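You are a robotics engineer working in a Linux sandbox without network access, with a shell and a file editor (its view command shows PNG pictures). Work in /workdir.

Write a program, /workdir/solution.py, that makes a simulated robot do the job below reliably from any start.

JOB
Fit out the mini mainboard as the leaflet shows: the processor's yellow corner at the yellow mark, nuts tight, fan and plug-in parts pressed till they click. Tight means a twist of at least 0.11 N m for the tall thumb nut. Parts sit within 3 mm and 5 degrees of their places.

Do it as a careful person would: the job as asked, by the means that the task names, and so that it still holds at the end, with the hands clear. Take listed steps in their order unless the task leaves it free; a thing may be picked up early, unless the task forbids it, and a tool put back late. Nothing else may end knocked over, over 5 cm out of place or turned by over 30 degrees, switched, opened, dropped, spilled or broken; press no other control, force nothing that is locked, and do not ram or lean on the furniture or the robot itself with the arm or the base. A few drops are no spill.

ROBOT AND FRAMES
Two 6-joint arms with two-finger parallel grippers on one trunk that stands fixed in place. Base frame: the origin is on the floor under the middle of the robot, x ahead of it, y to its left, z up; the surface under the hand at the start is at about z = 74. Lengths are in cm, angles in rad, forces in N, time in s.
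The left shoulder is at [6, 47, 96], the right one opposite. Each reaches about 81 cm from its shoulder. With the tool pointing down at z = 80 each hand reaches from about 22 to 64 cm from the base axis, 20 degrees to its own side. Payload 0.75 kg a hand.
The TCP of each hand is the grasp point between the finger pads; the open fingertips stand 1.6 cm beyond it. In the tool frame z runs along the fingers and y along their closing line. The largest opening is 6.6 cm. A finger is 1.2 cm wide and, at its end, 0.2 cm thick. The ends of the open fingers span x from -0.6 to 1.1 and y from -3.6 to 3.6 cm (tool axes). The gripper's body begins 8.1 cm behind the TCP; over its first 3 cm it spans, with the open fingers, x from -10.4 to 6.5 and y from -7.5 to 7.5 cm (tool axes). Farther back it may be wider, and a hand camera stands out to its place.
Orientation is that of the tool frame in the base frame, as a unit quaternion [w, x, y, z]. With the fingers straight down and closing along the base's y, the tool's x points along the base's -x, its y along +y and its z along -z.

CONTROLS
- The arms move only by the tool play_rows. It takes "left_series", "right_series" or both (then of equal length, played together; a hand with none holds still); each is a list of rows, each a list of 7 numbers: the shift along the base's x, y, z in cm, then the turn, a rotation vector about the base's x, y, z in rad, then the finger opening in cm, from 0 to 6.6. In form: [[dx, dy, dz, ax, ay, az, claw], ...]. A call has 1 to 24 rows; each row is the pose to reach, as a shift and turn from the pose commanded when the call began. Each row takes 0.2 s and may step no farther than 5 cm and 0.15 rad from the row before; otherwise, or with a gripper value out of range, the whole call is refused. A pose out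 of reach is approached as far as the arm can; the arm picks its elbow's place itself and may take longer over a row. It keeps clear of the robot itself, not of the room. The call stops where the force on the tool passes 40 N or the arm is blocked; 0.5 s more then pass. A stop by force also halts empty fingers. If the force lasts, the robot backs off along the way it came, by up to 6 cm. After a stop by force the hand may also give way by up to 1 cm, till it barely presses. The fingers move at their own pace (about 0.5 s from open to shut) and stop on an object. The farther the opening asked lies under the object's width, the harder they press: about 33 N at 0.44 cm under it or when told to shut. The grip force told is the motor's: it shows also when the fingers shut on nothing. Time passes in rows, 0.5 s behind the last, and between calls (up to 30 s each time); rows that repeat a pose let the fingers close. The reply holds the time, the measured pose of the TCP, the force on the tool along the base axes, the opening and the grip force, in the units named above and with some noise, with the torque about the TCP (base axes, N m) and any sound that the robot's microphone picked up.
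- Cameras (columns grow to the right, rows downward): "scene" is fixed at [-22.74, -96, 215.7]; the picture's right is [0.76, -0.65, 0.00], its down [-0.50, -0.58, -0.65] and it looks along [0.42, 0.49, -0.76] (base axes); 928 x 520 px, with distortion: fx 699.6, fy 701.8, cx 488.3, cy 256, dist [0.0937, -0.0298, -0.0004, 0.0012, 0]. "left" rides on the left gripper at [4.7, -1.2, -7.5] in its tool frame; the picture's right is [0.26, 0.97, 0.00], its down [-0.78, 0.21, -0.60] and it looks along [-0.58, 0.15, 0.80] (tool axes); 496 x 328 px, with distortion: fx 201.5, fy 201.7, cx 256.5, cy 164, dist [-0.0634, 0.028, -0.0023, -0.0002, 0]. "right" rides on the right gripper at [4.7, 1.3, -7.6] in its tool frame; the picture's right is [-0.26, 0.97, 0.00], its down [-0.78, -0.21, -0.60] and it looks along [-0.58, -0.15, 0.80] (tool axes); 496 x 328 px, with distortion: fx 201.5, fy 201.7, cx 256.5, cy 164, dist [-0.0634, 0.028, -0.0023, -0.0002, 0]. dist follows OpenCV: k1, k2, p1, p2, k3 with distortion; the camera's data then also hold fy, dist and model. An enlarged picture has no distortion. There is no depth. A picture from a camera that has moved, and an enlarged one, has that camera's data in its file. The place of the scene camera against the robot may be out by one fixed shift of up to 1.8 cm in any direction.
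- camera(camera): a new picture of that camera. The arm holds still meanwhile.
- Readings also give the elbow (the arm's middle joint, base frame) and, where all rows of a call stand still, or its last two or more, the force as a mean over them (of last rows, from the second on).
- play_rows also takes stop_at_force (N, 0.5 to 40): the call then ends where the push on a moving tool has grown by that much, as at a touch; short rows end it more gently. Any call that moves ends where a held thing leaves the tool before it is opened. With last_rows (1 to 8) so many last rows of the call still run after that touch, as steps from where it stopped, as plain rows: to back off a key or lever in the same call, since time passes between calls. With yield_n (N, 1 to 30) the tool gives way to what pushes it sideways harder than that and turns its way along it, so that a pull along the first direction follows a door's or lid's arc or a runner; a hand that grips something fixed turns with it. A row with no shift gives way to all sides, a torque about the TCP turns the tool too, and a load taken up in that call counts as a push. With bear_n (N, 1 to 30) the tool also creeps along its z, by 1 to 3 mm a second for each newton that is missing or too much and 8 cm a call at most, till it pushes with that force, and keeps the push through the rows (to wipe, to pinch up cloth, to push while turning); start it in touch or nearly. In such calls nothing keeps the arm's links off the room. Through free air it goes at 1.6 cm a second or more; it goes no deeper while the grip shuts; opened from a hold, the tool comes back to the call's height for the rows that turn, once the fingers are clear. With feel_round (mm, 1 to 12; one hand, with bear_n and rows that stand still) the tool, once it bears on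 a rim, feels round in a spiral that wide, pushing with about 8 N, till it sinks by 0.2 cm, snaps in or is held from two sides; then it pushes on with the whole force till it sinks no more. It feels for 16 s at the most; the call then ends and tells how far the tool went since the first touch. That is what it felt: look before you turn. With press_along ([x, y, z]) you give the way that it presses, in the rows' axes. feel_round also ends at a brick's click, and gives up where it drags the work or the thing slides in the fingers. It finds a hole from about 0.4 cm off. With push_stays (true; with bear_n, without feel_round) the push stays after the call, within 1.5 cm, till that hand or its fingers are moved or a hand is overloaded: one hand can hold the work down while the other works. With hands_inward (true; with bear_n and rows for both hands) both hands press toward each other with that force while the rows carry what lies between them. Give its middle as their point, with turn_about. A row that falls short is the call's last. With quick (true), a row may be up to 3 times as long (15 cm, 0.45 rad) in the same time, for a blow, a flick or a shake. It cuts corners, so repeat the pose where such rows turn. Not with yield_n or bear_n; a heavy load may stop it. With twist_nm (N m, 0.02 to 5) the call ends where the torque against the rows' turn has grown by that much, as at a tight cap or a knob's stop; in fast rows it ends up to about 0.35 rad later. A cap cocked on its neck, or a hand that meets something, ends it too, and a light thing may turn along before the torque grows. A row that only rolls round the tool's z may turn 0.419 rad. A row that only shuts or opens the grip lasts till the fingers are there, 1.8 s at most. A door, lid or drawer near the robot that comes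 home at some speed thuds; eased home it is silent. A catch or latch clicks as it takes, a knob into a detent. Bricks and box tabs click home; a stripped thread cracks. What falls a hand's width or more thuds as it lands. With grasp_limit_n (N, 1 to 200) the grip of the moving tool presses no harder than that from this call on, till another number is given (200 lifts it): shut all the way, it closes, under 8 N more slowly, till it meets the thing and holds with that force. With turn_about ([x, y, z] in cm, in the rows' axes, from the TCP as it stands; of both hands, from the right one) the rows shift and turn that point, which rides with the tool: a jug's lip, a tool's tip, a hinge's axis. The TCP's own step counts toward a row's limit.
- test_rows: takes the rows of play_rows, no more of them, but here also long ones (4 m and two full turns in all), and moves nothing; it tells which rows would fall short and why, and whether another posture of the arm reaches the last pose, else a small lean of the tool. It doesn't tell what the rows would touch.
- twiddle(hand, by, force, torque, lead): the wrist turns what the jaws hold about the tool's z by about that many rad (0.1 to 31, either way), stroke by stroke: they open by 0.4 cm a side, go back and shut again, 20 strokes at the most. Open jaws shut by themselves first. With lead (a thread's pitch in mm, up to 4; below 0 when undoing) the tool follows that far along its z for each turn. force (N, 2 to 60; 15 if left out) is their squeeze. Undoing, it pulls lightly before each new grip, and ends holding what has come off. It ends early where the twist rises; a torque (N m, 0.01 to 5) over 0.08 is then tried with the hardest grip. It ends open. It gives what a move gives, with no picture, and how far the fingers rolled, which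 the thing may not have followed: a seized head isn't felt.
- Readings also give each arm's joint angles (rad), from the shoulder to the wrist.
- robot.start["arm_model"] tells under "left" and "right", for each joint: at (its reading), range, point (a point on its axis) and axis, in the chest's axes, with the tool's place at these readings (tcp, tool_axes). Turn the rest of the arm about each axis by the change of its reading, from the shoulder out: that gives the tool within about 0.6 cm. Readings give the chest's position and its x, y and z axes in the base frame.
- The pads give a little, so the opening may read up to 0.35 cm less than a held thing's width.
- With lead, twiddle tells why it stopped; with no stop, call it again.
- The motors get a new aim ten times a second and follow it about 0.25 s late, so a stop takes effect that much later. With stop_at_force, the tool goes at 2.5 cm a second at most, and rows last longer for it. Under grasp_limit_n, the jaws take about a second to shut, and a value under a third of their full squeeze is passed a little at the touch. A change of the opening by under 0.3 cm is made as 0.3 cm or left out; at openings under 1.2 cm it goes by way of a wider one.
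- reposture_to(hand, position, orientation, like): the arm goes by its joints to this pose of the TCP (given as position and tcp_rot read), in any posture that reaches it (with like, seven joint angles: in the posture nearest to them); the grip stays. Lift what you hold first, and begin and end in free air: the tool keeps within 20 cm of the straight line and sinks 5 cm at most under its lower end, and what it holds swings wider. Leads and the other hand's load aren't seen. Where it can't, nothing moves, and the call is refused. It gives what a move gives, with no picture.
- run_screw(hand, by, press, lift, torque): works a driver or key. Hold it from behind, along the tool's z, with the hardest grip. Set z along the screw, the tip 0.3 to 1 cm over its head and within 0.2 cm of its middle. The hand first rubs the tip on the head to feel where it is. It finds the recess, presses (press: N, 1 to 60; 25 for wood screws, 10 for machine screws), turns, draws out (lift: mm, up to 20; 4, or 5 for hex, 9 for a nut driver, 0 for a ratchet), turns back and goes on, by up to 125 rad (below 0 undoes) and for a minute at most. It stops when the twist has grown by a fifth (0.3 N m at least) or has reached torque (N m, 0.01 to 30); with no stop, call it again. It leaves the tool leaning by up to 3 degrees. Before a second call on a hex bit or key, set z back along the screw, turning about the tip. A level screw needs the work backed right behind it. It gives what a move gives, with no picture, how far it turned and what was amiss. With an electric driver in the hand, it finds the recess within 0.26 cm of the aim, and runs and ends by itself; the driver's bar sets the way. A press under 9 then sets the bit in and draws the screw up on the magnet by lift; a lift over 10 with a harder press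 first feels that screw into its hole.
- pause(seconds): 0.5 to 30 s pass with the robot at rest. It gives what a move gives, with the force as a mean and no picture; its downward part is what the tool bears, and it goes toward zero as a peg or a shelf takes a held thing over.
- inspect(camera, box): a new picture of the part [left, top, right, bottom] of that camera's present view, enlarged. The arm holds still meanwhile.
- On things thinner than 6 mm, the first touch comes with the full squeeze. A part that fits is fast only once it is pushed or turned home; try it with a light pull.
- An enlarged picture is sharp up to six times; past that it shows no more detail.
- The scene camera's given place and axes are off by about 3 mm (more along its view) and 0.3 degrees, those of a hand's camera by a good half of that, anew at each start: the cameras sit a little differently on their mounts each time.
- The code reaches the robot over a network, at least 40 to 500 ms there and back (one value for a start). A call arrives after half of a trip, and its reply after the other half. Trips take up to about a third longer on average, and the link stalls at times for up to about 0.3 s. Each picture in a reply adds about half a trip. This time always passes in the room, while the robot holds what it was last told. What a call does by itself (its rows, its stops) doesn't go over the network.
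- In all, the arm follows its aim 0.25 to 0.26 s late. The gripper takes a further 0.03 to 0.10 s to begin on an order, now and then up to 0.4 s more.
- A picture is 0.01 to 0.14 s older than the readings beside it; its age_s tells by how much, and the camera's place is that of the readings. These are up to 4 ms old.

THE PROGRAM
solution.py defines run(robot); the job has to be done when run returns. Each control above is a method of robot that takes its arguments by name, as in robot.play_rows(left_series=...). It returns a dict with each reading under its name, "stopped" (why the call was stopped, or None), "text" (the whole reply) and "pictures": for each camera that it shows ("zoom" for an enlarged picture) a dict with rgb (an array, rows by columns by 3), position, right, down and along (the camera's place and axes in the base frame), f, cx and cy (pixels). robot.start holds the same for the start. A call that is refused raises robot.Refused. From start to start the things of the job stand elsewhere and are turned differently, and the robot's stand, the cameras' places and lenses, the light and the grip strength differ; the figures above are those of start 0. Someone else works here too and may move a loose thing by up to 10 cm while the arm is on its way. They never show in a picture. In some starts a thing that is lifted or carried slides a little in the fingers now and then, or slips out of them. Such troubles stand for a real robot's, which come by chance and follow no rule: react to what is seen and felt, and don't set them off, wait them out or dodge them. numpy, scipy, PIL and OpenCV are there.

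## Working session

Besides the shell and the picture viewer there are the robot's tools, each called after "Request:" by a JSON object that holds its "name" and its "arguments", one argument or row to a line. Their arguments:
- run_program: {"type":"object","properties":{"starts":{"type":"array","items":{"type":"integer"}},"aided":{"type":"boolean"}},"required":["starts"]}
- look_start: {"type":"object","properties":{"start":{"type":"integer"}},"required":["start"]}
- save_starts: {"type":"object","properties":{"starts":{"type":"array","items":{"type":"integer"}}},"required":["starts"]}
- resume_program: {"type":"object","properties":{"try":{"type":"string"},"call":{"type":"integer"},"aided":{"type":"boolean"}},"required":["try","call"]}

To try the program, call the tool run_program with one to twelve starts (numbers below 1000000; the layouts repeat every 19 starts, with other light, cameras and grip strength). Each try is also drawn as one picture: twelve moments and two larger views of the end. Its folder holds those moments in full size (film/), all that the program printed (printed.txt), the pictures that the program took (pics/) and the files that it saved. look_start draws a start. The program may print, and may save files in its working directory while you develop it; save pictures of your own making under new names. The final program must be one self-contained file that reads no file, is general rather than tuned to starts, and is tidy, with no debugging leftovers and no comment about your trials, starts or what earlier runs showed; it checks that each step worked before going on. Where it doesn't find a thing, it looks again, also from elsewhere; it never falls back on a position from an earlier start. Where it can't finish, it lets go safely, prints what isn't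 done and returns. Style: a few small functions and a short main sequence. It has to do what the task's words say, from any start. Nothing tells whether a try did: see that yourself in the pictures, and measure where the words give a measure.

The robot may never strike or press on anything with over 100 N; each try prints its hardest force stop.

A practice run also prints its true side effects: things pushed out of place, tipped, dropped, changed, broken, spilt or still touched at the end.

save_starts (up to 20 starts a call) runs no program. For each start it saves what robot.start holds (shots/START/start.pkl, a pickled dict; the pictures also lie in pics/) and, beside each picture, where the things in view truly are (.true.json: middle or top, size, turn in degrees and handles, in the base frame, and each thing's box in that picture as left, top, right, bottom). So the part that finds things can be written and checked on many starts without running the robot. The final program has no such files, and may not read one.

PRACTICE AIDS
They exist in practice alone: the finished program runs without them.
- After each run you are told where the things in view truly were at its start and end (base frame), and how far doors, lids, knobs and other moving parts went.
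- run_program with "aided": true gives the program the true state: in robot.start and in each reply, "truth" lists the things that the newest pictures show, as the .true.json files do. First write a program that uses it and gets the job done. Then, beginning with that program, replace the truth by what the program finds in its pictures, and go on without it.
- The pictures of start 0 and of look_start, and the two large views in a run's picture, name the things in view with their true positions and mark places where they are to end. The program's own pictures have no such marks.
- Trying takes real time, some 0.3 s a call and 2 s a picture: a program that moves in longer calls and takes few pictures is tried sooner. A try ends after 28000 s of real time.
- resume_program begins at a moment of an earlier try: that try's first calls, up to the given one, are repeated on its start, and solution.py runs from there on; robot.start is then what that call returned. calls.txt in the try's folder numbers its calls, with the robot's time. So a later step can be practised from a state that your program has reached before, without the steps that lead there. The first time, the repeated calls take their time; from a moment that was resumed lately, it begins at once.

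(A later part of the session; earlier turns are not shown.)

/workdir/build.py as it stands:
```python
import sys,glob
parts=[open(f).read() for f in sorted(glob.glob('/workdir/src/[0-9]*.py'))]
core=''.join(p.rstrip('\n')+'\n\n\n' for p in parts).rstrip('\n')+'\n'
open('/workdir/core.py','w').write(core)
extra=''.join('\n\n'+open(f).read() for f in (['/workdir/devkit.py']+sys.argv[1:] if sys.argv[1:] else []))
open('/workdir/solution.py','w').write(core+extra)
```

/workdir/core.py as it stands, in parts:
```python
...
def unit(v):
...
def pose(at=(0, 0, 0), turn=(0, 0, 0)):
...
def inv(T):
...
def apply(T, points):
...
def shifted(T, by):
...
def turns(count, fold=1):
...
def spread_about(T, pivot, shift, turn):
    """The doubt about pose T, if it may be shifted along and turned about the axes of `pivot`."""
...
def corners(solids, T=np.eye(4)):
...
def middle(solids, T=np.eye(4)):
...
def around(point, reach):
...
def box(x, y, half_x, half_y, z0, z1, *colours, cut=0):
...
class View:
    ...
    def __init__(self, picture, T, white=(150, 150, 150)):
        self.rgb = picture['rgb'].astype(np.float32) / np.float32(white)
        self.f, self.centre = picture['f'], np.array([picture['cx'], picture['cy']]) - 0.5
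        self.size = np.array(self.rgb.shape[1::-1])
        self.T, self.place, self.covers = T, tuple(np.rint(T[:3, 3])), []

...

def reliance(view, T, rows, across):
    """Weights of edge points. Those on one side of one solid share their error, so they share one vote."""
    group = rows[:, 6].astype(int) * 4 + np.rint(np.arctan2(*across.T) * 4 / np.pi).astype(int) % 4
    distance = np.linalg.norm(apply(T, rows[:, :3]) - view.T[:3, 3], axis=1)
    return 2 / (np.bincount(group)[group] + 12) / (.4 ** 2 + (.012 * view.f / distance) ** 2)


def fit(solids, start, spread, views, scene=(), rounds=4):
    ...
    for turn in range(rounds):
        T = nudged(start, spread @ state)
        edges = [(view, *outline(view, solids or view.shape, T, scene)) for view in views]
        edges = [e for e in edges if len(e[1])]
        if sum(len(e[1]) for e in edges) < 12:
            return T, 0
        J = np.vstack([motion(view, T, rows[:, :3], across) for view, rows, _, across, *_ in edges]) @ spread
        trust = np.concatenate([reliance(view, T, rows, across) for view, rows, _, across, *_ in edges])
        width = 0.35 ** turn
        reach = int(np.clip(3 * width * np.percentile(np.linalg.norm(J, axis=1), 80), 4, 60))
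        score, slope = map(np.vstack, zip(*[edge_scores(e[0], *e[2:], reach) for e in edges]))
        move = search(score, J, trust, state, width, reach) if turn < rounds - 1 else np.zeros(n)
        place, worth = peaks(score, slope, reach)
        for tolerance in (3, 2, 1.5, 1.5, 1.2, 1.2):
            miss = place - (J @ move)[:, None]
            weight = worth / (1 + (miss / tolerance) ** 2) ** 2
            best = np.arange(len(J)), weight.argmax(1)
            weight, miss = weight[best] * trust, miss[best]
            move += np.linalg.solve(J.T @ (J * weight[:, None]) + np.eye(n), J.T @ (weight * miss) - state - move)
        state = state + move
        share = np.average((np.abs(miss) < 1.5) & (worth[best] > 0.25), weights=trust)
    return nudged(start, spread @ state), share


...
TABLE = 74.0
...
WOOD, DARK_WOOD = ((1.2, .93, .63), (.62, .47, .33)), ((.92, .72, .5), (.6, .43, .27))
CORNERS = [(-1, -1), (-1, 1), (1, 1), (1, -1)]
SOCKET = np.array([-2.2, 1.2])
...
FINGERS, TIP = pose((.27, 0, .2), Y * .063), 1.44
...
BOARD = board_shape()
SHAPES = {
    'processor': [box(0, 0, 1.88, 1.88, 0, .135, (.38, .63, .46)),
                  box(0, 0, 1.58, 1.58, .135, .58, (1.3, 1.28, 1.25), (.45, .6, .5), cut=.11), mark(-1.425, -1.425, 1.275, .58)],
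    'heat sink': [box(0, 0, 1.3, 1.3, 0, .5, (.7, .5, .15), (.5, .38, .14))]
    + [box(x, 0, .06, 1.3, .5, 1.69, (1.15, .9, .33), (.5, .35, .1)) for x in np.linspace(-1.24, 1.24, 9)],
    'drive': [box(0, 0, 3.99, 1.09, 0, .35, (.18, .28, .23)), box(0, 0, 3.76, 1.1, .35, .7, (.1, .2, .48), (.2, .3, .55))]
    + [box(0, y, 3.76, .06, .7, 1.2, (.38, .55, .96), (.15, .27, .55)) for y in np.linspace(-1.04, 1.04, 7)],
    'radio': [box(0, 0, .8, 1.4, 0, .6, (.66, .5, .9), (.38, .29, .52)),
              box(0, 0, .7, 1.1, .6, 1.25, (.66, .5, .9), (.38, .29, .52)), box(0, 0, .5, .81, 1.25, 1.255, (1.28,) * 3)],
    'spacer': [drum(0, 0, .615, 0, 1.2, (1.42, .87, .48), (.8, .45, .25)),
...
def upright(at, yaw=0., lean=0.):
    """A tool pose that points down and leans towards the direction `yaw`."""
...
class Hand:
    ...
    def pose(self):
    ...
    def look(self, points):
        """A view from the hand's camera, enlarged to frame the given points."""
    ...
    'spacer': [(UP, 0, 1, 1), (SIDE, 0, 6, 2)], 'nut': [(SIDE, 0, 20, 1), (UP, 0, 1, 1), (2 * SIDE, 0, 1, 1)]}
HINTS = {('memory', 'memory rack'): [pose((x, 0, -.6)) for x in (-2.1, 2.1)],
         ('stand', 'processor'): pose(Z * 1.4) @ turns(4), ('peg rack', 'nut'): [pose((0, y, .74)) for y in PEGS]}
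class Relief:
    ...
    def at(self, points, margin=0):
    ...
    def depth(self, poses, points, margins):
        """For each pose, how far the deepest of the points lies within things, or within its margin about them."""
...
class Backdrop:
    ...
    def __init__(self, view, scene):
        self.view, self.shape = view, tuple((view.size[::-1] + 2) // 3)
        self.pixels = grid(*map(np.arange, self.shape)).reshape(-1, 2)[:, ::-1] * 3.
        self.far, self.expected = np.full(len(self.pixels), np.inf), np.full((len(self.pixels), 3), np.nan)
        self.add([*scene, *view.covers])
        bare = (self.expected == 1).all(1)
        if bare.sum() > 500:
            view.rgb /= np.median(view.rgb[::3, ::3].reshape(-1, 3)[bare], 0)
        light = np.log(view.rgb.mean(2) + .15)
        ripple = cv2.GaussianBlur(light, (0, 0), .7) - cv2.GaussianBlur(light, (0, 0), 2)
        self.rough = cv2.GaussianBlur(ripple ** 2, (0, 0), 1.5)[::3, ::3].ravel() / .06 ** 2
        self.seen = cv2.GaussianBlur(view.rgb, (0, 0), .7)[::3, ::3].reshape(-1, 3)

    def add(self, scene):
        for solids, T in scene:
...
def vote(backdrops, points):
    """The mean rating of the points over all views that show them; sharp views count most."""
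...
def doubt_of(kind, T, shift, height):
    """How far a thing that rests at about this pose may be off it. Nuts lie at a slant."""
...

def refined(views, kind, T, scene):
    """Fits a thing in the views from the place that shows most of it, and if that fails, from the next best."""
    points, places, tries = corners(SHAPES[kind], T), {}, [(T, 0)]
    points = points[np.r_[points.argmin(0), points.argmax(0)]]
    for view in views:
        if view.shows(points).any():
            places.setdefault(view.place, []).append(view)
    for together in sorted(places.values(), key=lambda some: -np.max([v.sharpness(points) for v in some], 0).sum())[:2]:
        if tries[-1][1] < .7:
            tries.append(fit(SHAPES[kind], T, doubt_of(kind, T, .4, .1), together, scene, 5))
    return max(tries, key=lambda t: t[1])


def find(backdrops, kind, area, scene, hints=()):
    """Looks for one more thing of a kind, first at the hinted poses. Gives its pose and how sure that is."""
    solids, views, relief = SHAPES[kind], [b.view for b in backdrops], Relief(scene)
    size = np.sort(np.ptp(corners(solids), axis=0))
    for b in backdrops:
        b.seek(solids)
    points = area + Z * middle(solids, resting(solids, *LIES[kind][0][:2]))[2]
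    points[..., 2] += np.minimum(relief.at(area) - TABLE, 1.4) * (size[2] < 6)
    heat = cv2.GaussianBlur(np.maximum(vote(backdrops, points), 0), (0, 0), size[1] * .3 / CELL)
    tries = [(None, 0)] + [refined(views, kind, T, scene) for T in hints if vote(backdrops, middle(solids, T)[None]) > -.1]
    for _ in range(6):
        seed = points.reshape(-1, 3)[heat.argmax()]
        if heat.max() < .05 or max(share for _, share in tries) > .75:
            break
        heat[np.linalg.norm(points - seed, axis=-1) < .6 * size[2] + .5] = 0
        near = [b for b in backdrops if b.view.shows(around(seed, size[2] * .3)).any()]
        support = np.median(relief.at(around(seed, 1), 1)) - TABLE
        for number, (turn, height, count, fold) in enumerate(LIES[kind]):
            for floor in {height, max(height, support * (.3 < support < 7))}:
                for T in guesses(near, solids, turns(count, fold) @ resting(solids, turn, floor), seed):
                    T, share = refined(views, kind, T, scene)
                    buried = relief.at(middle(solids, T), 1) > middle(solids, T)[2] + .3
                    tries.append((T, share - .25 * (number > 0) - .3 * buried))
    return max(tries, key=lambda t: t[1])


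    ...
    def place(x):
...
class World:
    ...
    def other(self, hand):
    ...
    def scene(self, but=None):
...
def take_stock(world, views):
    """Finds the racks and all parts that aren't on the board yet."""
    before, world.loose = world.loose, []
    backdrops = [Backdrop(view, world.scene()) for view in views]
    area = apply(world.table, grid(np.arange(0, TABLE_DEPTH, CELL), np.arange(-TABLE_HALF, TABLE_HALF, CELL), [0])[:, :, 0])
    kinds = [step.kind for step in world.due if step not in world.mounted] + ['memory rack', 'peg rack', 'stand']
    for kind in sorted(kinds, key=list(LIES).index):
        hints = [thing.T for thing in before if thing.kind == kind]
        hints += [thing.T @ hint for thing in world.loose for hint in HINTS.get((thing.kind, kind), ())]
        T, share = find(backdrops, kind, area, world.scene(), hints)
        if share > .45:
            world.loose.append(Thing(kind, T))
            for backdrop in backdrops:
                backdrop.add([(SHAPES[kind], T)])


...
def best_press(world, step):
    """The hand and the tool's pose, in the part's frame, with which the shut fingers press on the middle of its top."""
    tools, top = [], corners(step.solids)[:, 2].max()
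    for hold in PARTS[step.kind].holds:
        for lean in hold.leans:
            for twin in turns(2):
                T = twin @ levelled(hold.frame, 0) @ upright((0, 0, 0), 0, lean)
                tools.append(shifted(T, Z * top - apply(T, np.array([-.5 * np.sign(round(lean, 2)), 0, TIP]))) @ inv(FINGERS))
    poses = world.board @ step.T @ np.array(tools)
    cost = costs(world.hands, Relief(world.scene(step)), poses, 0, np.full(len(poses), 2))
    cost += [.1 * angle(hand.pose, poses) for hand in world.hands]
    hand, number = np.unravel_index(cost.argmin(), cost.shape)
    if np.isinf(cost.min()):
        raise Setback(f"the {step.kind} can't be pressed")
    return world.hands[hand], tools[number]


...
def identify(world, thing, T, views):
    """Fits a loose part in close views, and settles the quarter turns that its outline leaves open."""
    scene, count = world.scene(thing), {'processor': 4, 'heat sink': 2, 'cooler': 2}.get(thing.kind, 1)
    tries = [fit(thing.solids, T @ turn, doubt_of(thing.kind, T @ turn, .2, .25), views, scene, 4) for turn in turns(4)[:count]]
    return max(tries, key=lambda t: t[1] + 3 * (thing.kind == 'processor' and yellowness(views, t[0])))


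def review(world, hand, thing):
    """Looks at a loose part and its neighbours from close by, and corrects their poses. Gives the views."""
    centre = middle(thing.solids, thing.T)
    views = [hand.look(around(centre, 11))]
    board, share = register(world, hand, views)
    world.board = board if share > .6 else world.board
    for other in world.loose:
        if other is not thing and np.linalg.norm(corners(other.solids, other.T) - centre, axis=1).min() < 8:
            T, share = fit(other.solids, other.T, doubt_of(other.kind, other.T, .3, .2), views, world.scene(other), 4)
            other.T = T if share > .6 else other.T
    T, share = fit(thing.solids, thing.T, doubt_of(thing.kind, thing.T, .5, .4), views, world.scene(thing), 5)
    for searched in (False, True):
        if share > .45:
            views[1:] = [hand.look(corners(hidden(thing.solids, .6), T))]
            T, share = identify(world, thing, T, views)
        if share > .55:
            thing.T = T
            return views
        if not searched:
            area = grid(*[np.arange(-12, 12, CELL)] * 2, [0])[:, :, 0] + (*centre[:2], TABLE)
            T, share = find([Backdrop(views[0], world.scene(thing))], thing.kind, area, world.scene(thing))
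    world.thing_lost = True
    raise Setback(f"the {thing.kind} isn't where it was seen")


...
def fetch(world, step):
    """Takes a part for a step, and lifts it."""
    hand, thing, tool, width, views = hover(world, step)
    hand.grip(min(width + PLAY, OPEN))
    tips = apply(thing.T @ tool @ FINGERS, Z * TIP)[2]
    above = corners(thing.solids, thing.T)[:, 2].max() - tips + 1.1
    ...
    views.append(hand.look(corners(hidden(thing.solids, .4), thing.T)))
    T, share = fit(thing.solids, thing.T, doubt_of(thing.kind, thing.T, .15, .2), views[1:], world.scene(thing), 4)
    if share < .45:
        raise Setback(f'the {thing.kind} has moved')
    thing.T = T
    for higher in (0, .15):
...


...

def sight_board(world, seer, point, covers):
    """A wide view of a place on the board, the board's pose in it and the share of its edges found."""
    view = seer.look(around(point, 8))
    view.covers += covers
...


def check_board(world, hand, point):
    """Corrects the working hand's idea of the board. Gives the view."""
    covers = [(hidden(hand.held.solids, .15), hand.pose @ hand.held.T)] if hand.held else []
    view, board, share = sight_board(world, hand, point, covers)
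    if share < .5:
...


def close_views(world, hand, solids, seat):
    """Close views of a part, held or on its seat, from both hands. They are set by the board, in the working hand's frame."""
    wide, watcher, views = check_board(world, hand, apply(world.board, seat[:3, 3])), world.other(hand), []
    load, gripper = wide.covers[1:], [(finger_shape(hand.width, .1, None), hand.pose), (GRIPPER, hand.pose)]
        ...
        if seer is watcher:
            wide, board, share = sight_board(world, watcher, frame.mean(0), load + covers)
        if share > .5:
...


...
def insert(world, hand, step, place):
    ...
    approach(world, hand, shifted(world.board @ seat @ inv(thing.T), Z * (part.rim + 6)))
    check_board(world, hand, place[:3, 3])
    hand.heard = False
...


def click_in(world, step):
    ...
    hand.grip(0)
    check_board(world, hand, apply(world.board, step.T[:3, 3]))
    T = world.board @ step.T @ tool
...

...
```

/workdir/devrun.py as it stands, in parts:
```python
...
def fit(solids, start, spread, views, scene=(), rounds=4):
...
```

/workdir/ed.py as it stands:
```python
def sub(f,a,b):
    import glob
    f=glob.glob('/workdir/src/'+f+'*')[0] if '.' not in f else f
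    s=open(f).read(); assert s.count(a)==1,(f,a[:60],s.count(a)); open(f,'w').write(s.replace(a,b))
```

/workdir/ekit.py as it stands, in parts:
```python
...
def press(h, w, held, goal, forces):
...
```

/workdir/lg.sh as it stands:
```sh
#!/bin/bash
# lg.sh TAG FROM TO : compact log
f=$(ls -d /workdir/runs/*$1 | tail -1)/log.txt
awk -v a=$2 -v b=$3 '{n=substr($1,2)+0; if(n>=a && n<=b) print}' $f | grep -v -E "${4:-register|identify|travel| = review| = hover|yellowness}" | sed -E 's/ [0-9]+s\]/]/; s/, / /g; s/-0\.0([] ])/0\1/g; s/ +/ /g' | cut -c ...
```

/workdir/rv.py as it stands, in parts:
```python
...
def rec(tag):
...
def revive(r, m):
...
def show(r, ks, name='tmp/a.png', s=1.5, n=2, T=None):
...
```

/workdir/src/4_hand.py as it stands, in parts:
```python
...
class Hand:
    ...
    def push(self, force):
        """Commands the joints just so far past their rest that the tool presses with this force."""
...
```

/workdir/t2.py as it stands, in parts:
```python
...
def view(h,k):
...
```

View /workdir/tmp/a.png

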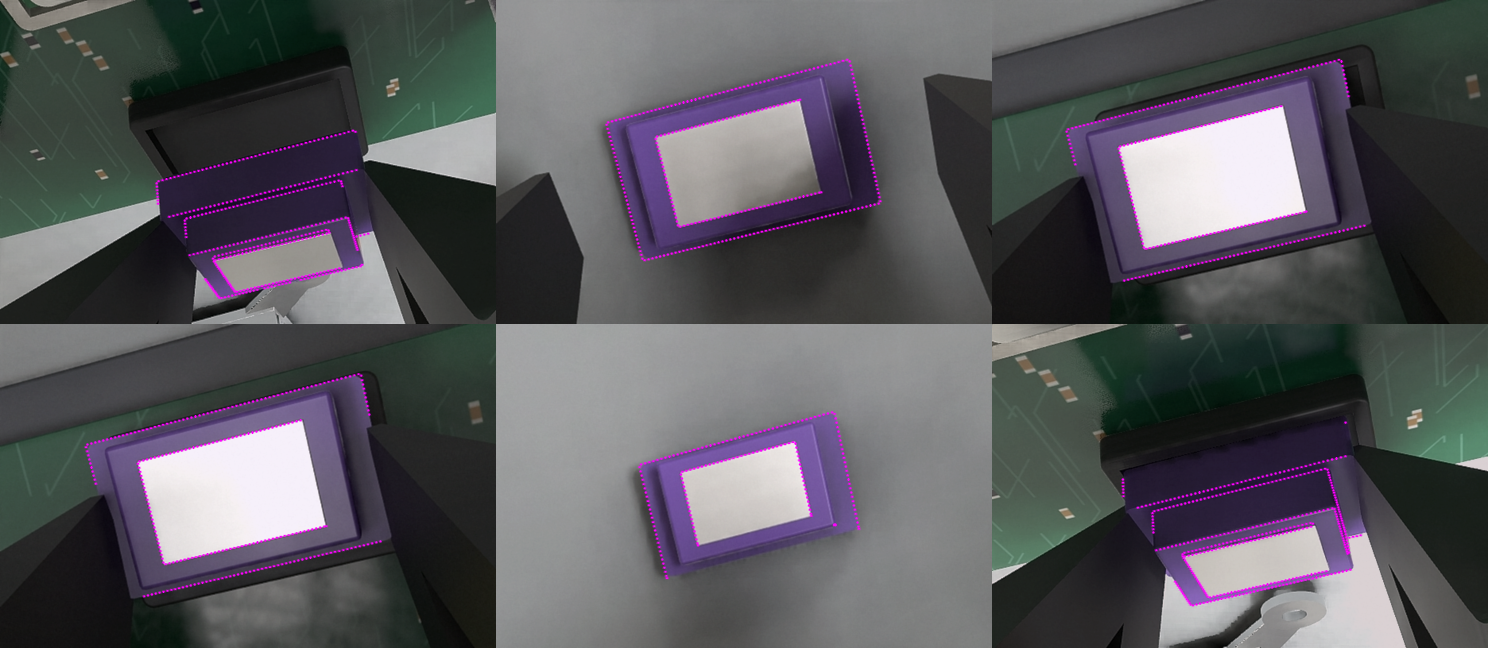

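```bash
cd /workdir; cp -r src src_049; cat > p1.py <<'E'
exec(open('/workdir/ed.py').read())
sub('3_', """    'radio': [box(0, 0, .8, 1.4, 0, .6, (.66, .5, .9), (.38, .29, .52)),
              box(0, 0, .7, 1.1, .6, 1.25, (.66, .5, .9), (.38, .29, .52)), box(0, 0, .5, .81, 1.25, 1.255, (1.28,) * 3)],""",
"""    'radio': [box(0, 0, .8, 1.4, 0, .62, *PURPLE), box(0, 0, .67, 1.085, .62, 1.21, *PURPLE),
              box(0, 0, .495, .795, 1.25, 1.255, (1.28,) * 3)],""")
sub('3_', "CORNERS = [", "PURPLE = (.66, .5, .9), (.38, .29, .52)\nCORNERS = [")
sub('2_', """        width = 0.35 ** turn
        reach = int(np.clip(3 * width * np.percentile(np.linalg.norm(J, axis=1), 80), 4, 60))""",
"""        slack = np.concatenate([np.maximum(.02 * scale(view, T, rows), 1) for view, rows, *_ in edges])[:, None]
        width = 0.35 ** turn
        reach = int(np.clip(3 * width * np.percentile(np.linalg.norm(J, axis=1), 80), 2 + 2 * slack.max(), 60))""")
sub('2_', "weight = worth / (1 + (miss / tolerance) ** 2) ** 2", "weight = worth / (1 + (miss / tolerance / slack) ** 2) ** 2")
sub('2_', "(np.abs(miss) < 1.5) & (worth", "(np.abs(miss) < 1.5 * slack[:, 0]) & (worth")
sub('2_', """    distance = np.linalg.norm(apply(T, rows[:, :3]) - view.T[:3, 3], axis=1)
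    return 2 / (np.bincount(group)[group] + 12) / (.4 ** 2 + (.012 * view.f / distance) ** 2)""",
"""    return 2 / (np.bincount(group)[group] + 12) / (.4 ** 2 + (.012 * scale(view, T, rows)) ** 2)""")
sub('2_', "def reliance(", '''def scale(view, T, rows):
    """Pixels per cm at the edge points."""
    return view.f / np.linalg.norm(apply(T, rows[:, :3]) - view.T[:3, 3], axis=1)


def reliance(''')
E
python3 p1.py; python3 build.py devrun.py
cat > t61.py <<'E'
exec(open('/workdir/rv.py').read().split("if __name__")[0])
for tag in sys.argv[1:]:
    r=rec(tag)
    for k,f in enumerate(r['fits']):
        if f['who'][0]=='inspect' or f['who'][0]=='fit_held' and f['share']<.5:
            S=SHAPES[f['kind']]; T,sh=fit(S,f['start'],f['spread'],[revive(r,m) for m in f['views']],f['scene'],f['rounds'])
            b=[s[1] for s in f['scene']][0]
            print(k,f['who'][0][:3],f['kind'][:4],f"{f['share']:.2f}>{sh:.2f}",(inv(b)@T)[:3,3].round(2),(T-f['T'])[:3,3].round(2),end='; ' if k%2 else '\n')
E
python3 t61.py 049_start57 2>&1 | sed 's/  */ /g; s/-0\. /0 /g' | cut -c1-200 | head -60
```

```text
44 fit proc 0.47>0.46 [-2.39 1.09 2.26] [0 0. -0.]
74 ins proc 0.73>0.73 [-2.17 1.25 1.55] [0 0 0.]
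89 fit heat 0.45>0.46 [ 2.64 -6.27 2.91] [ 0. 0. -0.]; 94 fit heat 0.50>0.50 [ 2.55 -6.17 1.64] [0 0. -0.]
99 ins heat 0.76>0.77 [ 2.63 -6.22 1.64] [ 0. 0. -0.]; 105 ins heat 0.76>0.76 [ 2.6 -6.21 1.52] [0 0. -0.]; 115 fit driv 0.42>0.42 [-3.58 -6.21 2.87] [0 0. 0.]; 120 fit driv 0.46>0.46 [-3.65 -6.15 1.6
125 ins driv 0.81>0.81 [-3.61 -6.17 1.63] [0 0. 0.]; 131 ins driv 0.83>0.83 [-3.61 -6.19 1.51] [0 0. 0.]; 182 ins radi 0.78>0.87 [-7.19 1.2 1.61] [0.01 0. 0.01]
199 ins spac 0.95>0.99 [1.51 4.95 1.37] [0 0. 0.]; 214 ins spac 0.72>0.73 [-5.87 4.95 1.39] [-0.01 -0.01 0.01]
232 ins spac 0.80>0.84 [ 1.5 -2.56 1.37] [0 0. -0.]
248 ins spac 0.90>0.89 [-5.95 -2.57 1.36] [0 0. -0.]
264 ins cool 0.58>0.58 [-2.1 1.22 2.16] [0. 0. 0.]
333 ins nut 0.70>0.79 [1.49 4.93 3.16] [ 0.01 0.01 0 ]; 338 ins nut 0.56>0.56 [1.55 4.93 3.11] [-0.01 0.01 0. ]
343 ins nut 0.52>0.53 [1.54 4.94 2.96] [0 0. -0.]; 348 ins nut 0.47>0.50 [1.55 4.93 2.81] [ 0. 0 -0.]
353 ins nut 0.39>0.39 [1.55 4.92 2.75] [0 0.01 -0.01]; 
```

```bash
cd /workdir; ls runs/049_start61 | head -30; grep -i -h "radio" runs/049_start61/*.txt | grep -v "^\[" | cut -c1-300 | head; python3 - <<'E'
exec(open('/workdir/rv.py').read().split("if __name__")[0])
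for tag in '049_start61','049_start57':
    r=rec(tag); seen=None
    for l in r['log']:
        for t in l[3].get('truth') or []:
            if 'radio' in t['name']:
                k=(tuple(t['centre']),tuple(t['foot_top_z']))
                if k!=seen: last=(l[0],t); print(tag,l[0],k) if k[1][0]<75.9 and k[1][0]>75 else 0
                seen=k
E
./lg.sh 049_start61 520 545; ./lg.sh 049_start57 0 2000 | grep -n -i "heard" | cut -c1-200
```

```text
calls.txt
ck0.pkl
ck1280.pkl
ck1435.pkl
ck154.pkl
ck1578.pkl
ck1688.pkl
ck2416.pkl
ck399.pkl
ck461.pkl
ck540.pkl
ck574.pkl
ck58.pkl
ck607.pkl
ck651.pkl
ck693.pkl
ck732.pkl
ck927.pkl
film
film.png
log.txt
pics
printed.txt
rec.pkl
solution.py
049_start61 488 ((42.1, 10.0, 76.3), (75.6, 77.0))
049_start61 489 ((42.1, 9.9, 76.2), (75.5, 77.0))
049_start61 490 ((42.1, 9.9, 76.3), (75.6, 77.1))
049_start61 492 ((42.1, 10.0, 76.3), (75.6, 77.1))
049_start61 495 ((42.0, 9.8, 76.5), (75.8, 77.2))
049_start61 498 ((42.1, 10.0, 76.3), (75.6, 77.0))
049_start61 506 ((41.8, 9.9, 76.5), (75.8, 77.3))
049_start61 511 ((42.1, 10.0, 76.3), (75.6, 77.0))
049_start61 520 ((42.1, 10.0, 76.3), (75.6, 77.1))
049_start61 522 ((42.1, 10.0, 76.3), (75.6, 77.0))
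049_start61 524 ((42.0, 9.8, 76.5), (75.8, 77.2))
049_start61 525 ((41.8, 10.0, 76.5), (75.8, 77.2))
049_start61 527 ((41.9, 10.0, 76.3), (75.6, 77.0))
049_start61 528 ((41.9, 9.9, 76.2), (75.5, 76.9))
049_start61 534 ((41.9, 9.9, 76.4), (75.7, 77.1))
049_start61 535 ((41.9, 10.0, 76.3), (75.6, 77.0))
049_start61 861 ((42.0, 10.0, 76.3), (75.6, 77.0))
049_start61 1226 ((42.0, 10.1, 76.3), (75.6, 77.0))
049_start61 1230 ((42.0, 10.0, 76.3), (75.6, 77.0))
049_start61 1231 ((42.0, 10.1, 76.3), (75.6, 77.0))
049_start61 1235 ((42.0, 10.0, 76.3), (75.6, 77.0))
049_start61 1261 ((41.9, 10.1, 76.3), (75.6, 77.0))
049_start61 1264 ((42.0, 10.1, 76.3), (75.6, 77.0))
049_start61 1268 ((42.0, 10.0, 76.3), (75.6, 77.0))
[520] peck right <41.54 9.90 75.50 y-91 t0> -> [0.013 0.051 0.205]
[521] settle right <41.40 9.46 78.22 y-91 t29> 0.150 -> [0.002 -0.021 -0.052]
[522] peck right <41.48 9.96 75.50 y-91 t0> -> [0.05 -0.006 0.197]
[523] settle right <41.39 9.47 78.22 y-91 t29> 0.150 -> [0.068 -0.088 0.013]
[527] peck right <41.47 9.98 75.50 y-91 t0> -> [-0.045 -0.046 0.185]
[527] sunk_in right <-7.20 1.20 1.50 y0 t0>
[528] ** right joints allow a turn about the tool's z of: [3.84 -2.094] | heard: snap
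[528] push [0 0 -14.0] moved [-0.01 0 -0.13] read [-0.1 0.4 17.2] HEARD
[529] push [0 0 -2.0] moved [-0.02 -0.04 0.03] read [-3.0 -2.4 -0.1] HEARD
[533] fit#166 fit_held radio [531 533] share 0.39 moved [0.01 0.0 -0.01] [-0.2 -0.5 -0.1]
[533] misplacement () <41.39 9.92 75.48 y-91 t0> <41.39 9.93 75.59 y-91 t1> -> (0.009 0.126)
[533] = sunk_in True
[534] push [0.0 0.0 0.0] moved [0.03 -0.05 0.19] read [-3.5 -5.1 0.4] HEARD
[535] grip right 3.56 -> 3.56 0.0
[536] let_go right -> radio
[536] inspect right radio 0.085 0.240
[540] fit#171 inspect radio [538 540] share 0.80 moved [0.03 0.02 0.13] [-0.1 0 -0.3]
[540] misplacement () <41.39 9.90 75.50 y-91 t0> <41.42 9.92 75.72 y-91 t0> -> (0.037 0.216)
[540] = inspect 0.213
[540] = insert 0.213
[540] ====== fit_part spacer cpu 100
[540] fetch spacer
[540] hover spacer
[543] grip left 4.23 -> 4.3 0.1
[543] review left spacer
[544] fit#173 review fan [544] share 0.00 moved [0.0 0.0 0.0] [0.0 0.0 0.0]
[544] fit#174 review spacer [544] share 1.00 moved [0.1 -0.11 -0.03] [0 0 0]
139:[247] ** right joints allow a turn about the tool's z of: [3.665 -2.269] | heard: snap
140:[247] push [0 0 -17.0] moved [0.04 0.04 -0.1] read [-1.5 -0.7 16.3] HEARD
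141:[248] push [0.0 0.0 0.0] moved [0.0 0.05 0.06] read [-1.8 -1.4 -0.1] HEARD
184:[310] ** right joints allow a turn about the tool's z of: [3.491 -2.443] | heard: snap
185:[310] push [0 0 -22.0] moved [0.01 0.02 -0.11] read [-1.4 -2.3 21.6] HEARD
186:[311] push [0.0 0.0 0.0] moved [0.01 -0.05 0.05] read [-1.6 -2.4 0.0] HEARD
208:[336] push [0.0 0.0 0.0] moved [0.0 0.0 0.02] read [-0.6 -0.9 -0.4] HEARD
274:[464] ** right joints allow a turn about the tool's z of: [0.698 -5.236] | heard: snap
275:[464] push [0 0 -14.0] moved [-0.05 -0.07 -0.2] read [-0.8 0.3 13.0] HEARD
276:[465] push [0 0 -2.0] moved [0.0 0 0.02] read [4.9 6.3 3.1] HEARD
280:[470] push [0.0 0.0 0.0] moved [0.11 0.05 0.03] read [5.3 6.1 0.5] HEARD
444:[675] push [0.0 0.0 0.0] moved [-0.04 -0.07 0.01] read [-3.6 -2.5 -0.3] HEARD
463:[744] push [0.0 0.0 0.0] moved [-0.13 -0.05 -0.07] read [-1.1 -0.9 -1.2] HEARD
481:[772] push [0.0 0.0 0.0] moved [0.03 0.08 0.01] read [-2.0 -1.1 -0.6] HEARD
498:[785] push [0.0 0.0 0.0] moved [0.08 -0.1 0] read [-2.1 0.6 -0.4] HEARD
```

```bash
cd /workdir
python3 - <<'E'
exec(open('/workdir/rv.py').read().split("if __name__")[0])
show(rec('049_start57'),[353,264],s=1.2)
E
```

```text
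(no output)
```

View /workdir/tmp/a.png

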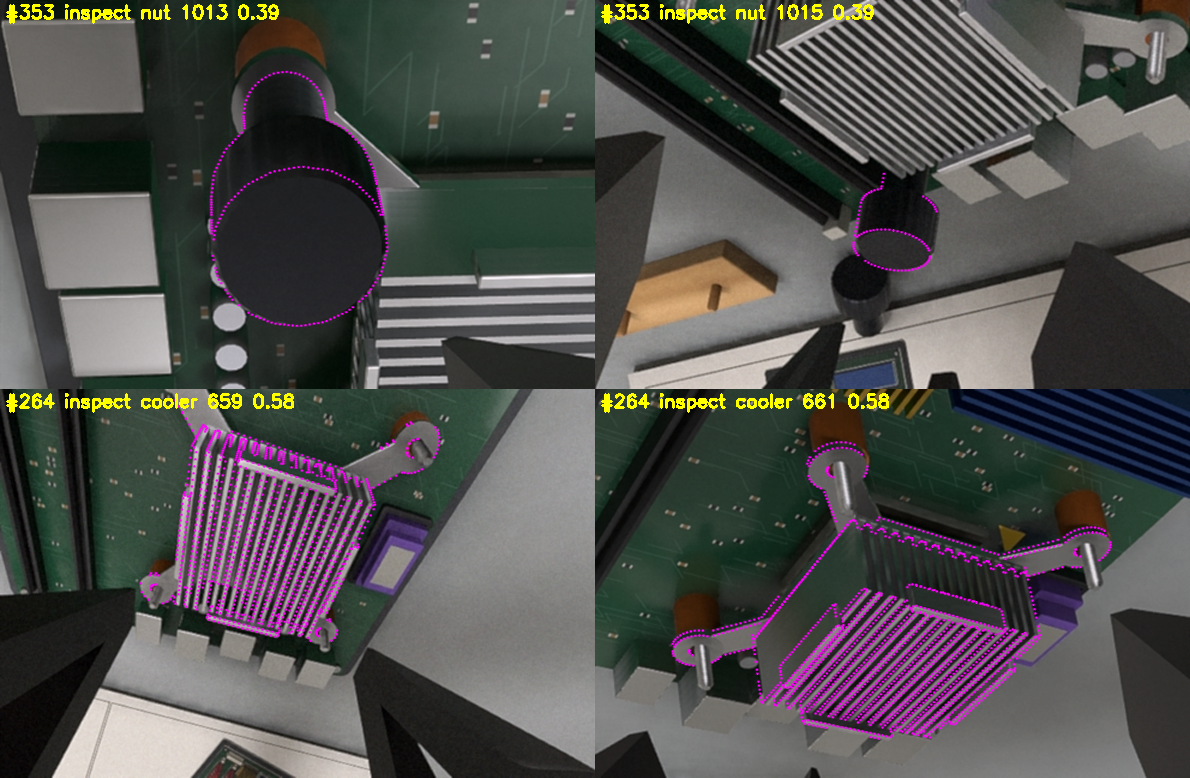

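```bash
cd /workdir; cat > p2.py <<'E'
exec(open('/workdir/ed.py').read())
# glare
sub('2_', "        self.f, self.centre = picture['f']", "        self.glare = picture['rgb'].min(2) > 238\n        self.f, self.centre = picture['f']")
sub('5_', "        self.seen = cv2.GaussianBlur(view.rgb, (0, 0), .7)[::3, ::3].reshape(-1, 3)\n",
 "        self.seen = cv2.GaussianBlur(view.rgb, (0, 0), .7)[::3, ::3].reshape(-1, 3)\n        self.seen[view.glare[::3, ::3].ravel()] = np.nan\n")
sub('7_', "if share > .45:", "if share > .38:")
# duplicates
sub('5_', """    tries = [(None, 0)] + [refined(views, kind, T, scene) for T in hints if vote(backdrops, middle(solids, T)[None]) > -.1]
""", """    tries = [(None, 0)]

    def consider(T, handicap=0.):
        T, share = refined(views, kind, T, scene)
        buried = relief.at(middle(solids, T), 1) > middle(solids, T)[2] + .3
        tries.append((T, share - handicap - .5 * buried))

    for T in hints:
        if vote(backdrops, middle(solids, T)[None]) > -.1:
            consider(T)
""")
sub('5_', """                    T, share = refined(views, kind, T, scene)
                    buried = relief.at(middle(solids, T), 1) > middle(solids, T)[2] + .3
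                    tries.append((T, share - .25 * (number > 0) - .3 * buried))
""", """                    consider(T, .2 * (number > 0))
""")
# bedding
sub('5_', '''def refined(views''', '''def bedded(kind, T):
    """The pose near T in which a thing rests flat on the bench, or on its rack."""
    solids, axis = SHAPES[kind], T[:3, 2]
    flat = unit(axis * ((0, 0, 1) if abs(axis[2]) > .7 else (1, 1, 0)))
    T = pose(middle(solids, T), np.cross(axis, flat)) @ shifted(T, -middle(solids, T))
    height = corners(solids, T)[:, 2].min() - TABLE
    return shifted(T, Z * (min(0, RACKS.get(kind, 0), key=lambda floor: abs(floor - height)) - height))


def fit_loose(kind, T, shift, views, scene):
    """Fits a loose thing freely and as resting flat. The latter is preferred, since one camera tells little of depth."""
    T, share = fit(SHAPES[kind], T, doubt_of(kind, T, shift, .25), views, scene, 4)
    flat = bedded(kind, T)
    doubt = spread_about(flat, pose(middle(SHAPES[kind], flat)), (.2, .2, .06), (.01, .01, .03))
    flat, flat_share = fit(SHAPES[kind], flat, doubt, views, scene, 4)
    return (flat, flat_share) if flat_share > share - .07 else (T, share)


def refined(views''')
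sub('5_', "HINTS = {", "RACKS = {'memory': .6, 'processor': 1.4, 'nut': .74}  # how high parts rest on their racks\nHINTS = {")
sub('9_', "tries = [fit(thing.solids, T @ turn, doubt_of(thing.kind, T @ turn, .2, .25), views, scene, 4) for turn in turns(4)[:count]]",
 "tries = [fit_loose(thing.kind, T @ turn, .2, views, scene) for turn in turns(4)[:count]]")
sub('9_', "T, share = fit(other.solids, other.T, doubt_of(other.kind, other.T, .3, .2), views, world.scene(other), 4)",
 "T, share = fit_loose(other.kind, other.T, .3, views, world.scene(other))")
sub('9_', "T, share = fit(thing.solids, thing.T, doubt_of(thing.kind, thing.T, .15, .2), views[1:], world.scene(thing), 4)\n    if share < .45:",
 "T, share = fit_loose(thing.kind, thing.T, .15, views[1:], world.scene(thing))\n    if share < .4:")
# whole board
sub('9b', '''def sight_board(world, seer, point, covers):
    """A wide view of a place on the board, the board's pose in it and the share of its edges found."""
    view = seer.look(around(point, 8))''', '''def sight_board(world, seer, covers):
    """A view of the whole board, the board's pose in it and the share of its edges found."""
    view = seer.look(corners(BOARD[:1], world.board))''')
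sub('9b', "def check_board(world, hand, point):", "def check_board(world, hand):")
sub('9b', "sight_board(world, hand, point, covers)", "sight_board(world, hand, covers)")
sub('9b', "check_board(world, hand, apply(world.board, seat[:3, 3])), world", "check_board(world, hand), world")
sub('9b', "sight_board(world, watcher, frame.mean(0), load + covers)", "sight_board(world, watcher, load + covers)")
sub('9b', "check_board(world, hand, place[:3, 3])", "check_board(world, hand)")
sub('9b', "check_board(world, hand, apply(world.board, step.T[:3, 3]))", "check_board(world, hand)")
sub('8_', "-.5 * np.sign(round(lean, 2))", ".5 * np.sign(round(lean, 2))")
E
python3 p2.py; python3 build.py devrun.py; python3 - <<'E'
exec(open('/workdir/core.py').read())
for lean in (-.4,0,.4):
    T=upright((0,0,0),0,lean); T=shifted(T,-apply(T,np.array([.5*np.sign(lean),0,TIP])))
    print(lean,[apply(T,np.array([x,0,TIP])).round(2) for x in(-.5,.5)])
E
(python3 t40.py 40 26 50 & python3 t40.py 52 34; wait) 2>&1 | cut -c1-700
```

```text
-0.4 [array([0., 0., 0.]), array([-0.92,  0.  ,  0.39])]
0 [array([0.5, 0. , 0. ]), array([-0.5,  0. ,  0. ])]
0.4 [array([0.92, 0.  , 0.39]), array([0., 0., 0.])]
40 [53.  6.] 22 s pro: L13>13 hea: L4>4 [L4] dri: R50>49 [L4] rad: R4>4_ L13>13 [L4] spa: L13>13 spa: L23>23 spa: L13>13 spa: L13>13 coo: L13>13 nut: R19>22^ L13>13 [L21 2.1] nut: R37>41 [L27 1.0] nut: R41>49 [L4 5.6] nut: R27(c1.3)>4_ R49>41 [L15 2.5] fan: L13>13 [L13] mem:NOGRASP [L31] mem: R31>31 [R31]
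52 [43.  0.] 22 s pro: L4>4 hea: R4>4 [R4] dri:NOGRASP [L4] rad: L13>13 [L4] spa: L13>13 spa: L14>14 spa: L4>4 spa: L4>4 coo: L3>4 nut: R18>23 [L4 3.9] nut: R51>41 [R15 2.1] nut: R41>50^ L4>4 [L4 5.6] nut: R11(c0.3)>4_ R49>41 [L4 4.2] fan: L3>4 [L4] mem: R4>4 [R4] mem: R4>4 [R4]
34 [53.  1.] 21 s pro: L31>31 hea: R13>13 [R13] dri:NOGRASP [L4] rad: R4>4_ L13>13 [L13] spa: R31>31 spa: L22>22 spa: L22>22 spa: L13>13 coo: L24>24 nut: R26>31 [R32 0.7] nut: R10>13^ L22>22 [L27 1.4] nut: R18>22 [R21 1.6] nut: R26>31 [L9 2.8] fan: L24>24 [L31] mem: R22>22 [R22] mem: R13>13 [R22]
26 [35.  5.] 21 s pro: L4>4 hea: R4>4 [R4] dri: R15>15 [R4] rad: R4>4 [L4] spa: L4>4 spa: L4>4 spa: L4>4 spa: L13>13 coo: L4>4 nut: L38>50^ L4>4 [L4 5.6] nut: R22>23_ R49>41 [L4 5.8] nut: R21(c0.8)>23_ R49>41 [L4 5.6] nut:NOGRASP [L4 5.6] fan: L4>4 [L4] mem: R13>13 [L4] mem: R22>22 [L4]
50 [ 45. -12.] 25 s pro: R13>13 hea: R4>4 [R4] dri: R13>13 [R4] rad: R4>4 [R4] spa: L13>13_ R13>13 spa: L13>13_ R13>13 spa: L13>13_ R4>4 spa: L14>14 coo:NOGRASP nut: R8>13 [R4 5.6] nut: R42>40 [R9 2.5] nut: R4>4_ R49>41 [R4 5.6] nut: R10>4_ L49>41 [R4 5.6] fan: L3>4_ R15>15 [R4] mem: R4>4 [R4] mem: R4>4 [R4]
```

```bash
cd /workdir; python3 t41.py 40:memory 52:drive 34:drive 26:nut 50:cooler 2>&1 | cut -c1-220; python3 - <<'E'
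import cv2; a=cv2.imread('/workdir/tmp/a.png'); print(a.shape)
E
```

```text
40:memory spots 121 after_grasp [1.5 inf]
   [ 47.88 -11.02  76.19] yaw 90 dist [72, 55] inf
     left [(4, np.float64(-2.0), [-0.97, 1.35, 0.19, 0.09, 1.56, -0.94]), (4, np.float64(-2.0), [-0.97, 1.35, 0.19, 0.09, 1.56, -0.94])]
     right [(42, np.float64(-2.0), [0.92, 0.73, 1.65, -1.2, 0.62, -1.27]), (50, np.float64(-2.0), [0.94, 0.75, 1.68, -1.44, 0.68, 2.11])]
   [47.83 -6.81 76.2 ] yaw 90 dist [68, 58] inf
     left [(50, np.float64(-2.0), [-1.14, 1.31, 0.49, 0.92, 1.07, -1.44]), (50, np.float64(-2.0), [-1.14, 1.31, 0.49, 0.92, 1.07, -1.44])]
     right [(42, np.float64(-2.0), [0.97, 0.82, 1.47, -1.07, 0.7, -1.39]), (50, np.float64(-2.0), [1.0, 0.83, 1.51, -1.3, 0.73, 1.98])]
52:drive spots 121 after_grasp [0.02 0.2 ]
   [ 67.52 -28.89  74.6 ] yaw 82 dist [98, 64] inf
     left [(4, np.float64(69.9), [-0.9, 1.37, 0.2, 0.06, 1.62, -2.26]), (4, np.float64(69.9), [-0.9, 1.37, 0.2, 0.06, 1.62, -2.26])]
     right [(4, np.float64(69.9), [0.29, 1.38, 0.2, 0.02, 1.55, -1.14]), (4, np.float64(69.9), [0.29, 1.38, 0.2, 0.02, 1.55, -1.14])]
34:drive spots 121 after_grasp [0.16 0.57]
   [ 71.48 -33.48  74.62] yaw 71 dist [104, 67] inf
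     left [(4, np.float64(-0.6), [-0.87, 1.37, 0.19, -0.09, 1.54, 1.04]), (4, np.float64(-0.6), [-0.87, 1.37, 0.19, -0.09, 1.54, 1.04])]
     right [(49, np.float64(-0.6), [-0.01, 1.43, 0.31, 0.83, 1.2, -1.44]), (49, np.float64(-0.6), [-0.01, 1.43, 0.31, 0.83, 1.2, -1.44])]
26:nut spots 131 after_grasp [0.01 0.09]
   [ 62.81 -19.42  74.9 ] yaw -130 dist [88, 62] 3.35
   [47.39 -6.35 74.88] yaw 105 dist [69, 57] 2.29
   [ 68.62 -19.45  74.9 ] yaw -105 dist [90, 69] inf
     left [(12, np.float64(-0.2), [-0.84, 1.38, 0.2, 0.09, 1.36, 2.47]), (26, np.float64(-0.1), [-0.88, 1.4, 0.2, 0.28, 1.15, 2.38])]
     right [(39, np.float64(0.1), [0.27, 1.16, 0.78, 0.67, 0.79, -1.56]), (39, np.float64(0.1), [0.27, 1.16, 0.78, 0.67, 0.79, -1.56])]
   [51.29 -1.7  74.65] yaw -166 dist [66, 63] 3.39
50:cooler spots 85 after_grasp [ inf 0.04]
   [61.09 19.84 75.51] yaw 34 dist [61, 87] inf
     left [(42, np.float64(-1.7), [-0.3, 0.84, 1.44, -1.12, 0.51, -1.64]), (50, np.float64(-1.7), [-0.28, 0.84, 1.5, -1.48, 0.52, 1.87])]
     right [(4, np.float64(-1.7), [0.86, 1.36, 0.19, 0.1, 1.58, -1.32]), (4, np.float64(-1.7), [0.86, 1.36, 0.19, 0.1, 1.58, -1.32])]
(1188, 1488, 3)
```

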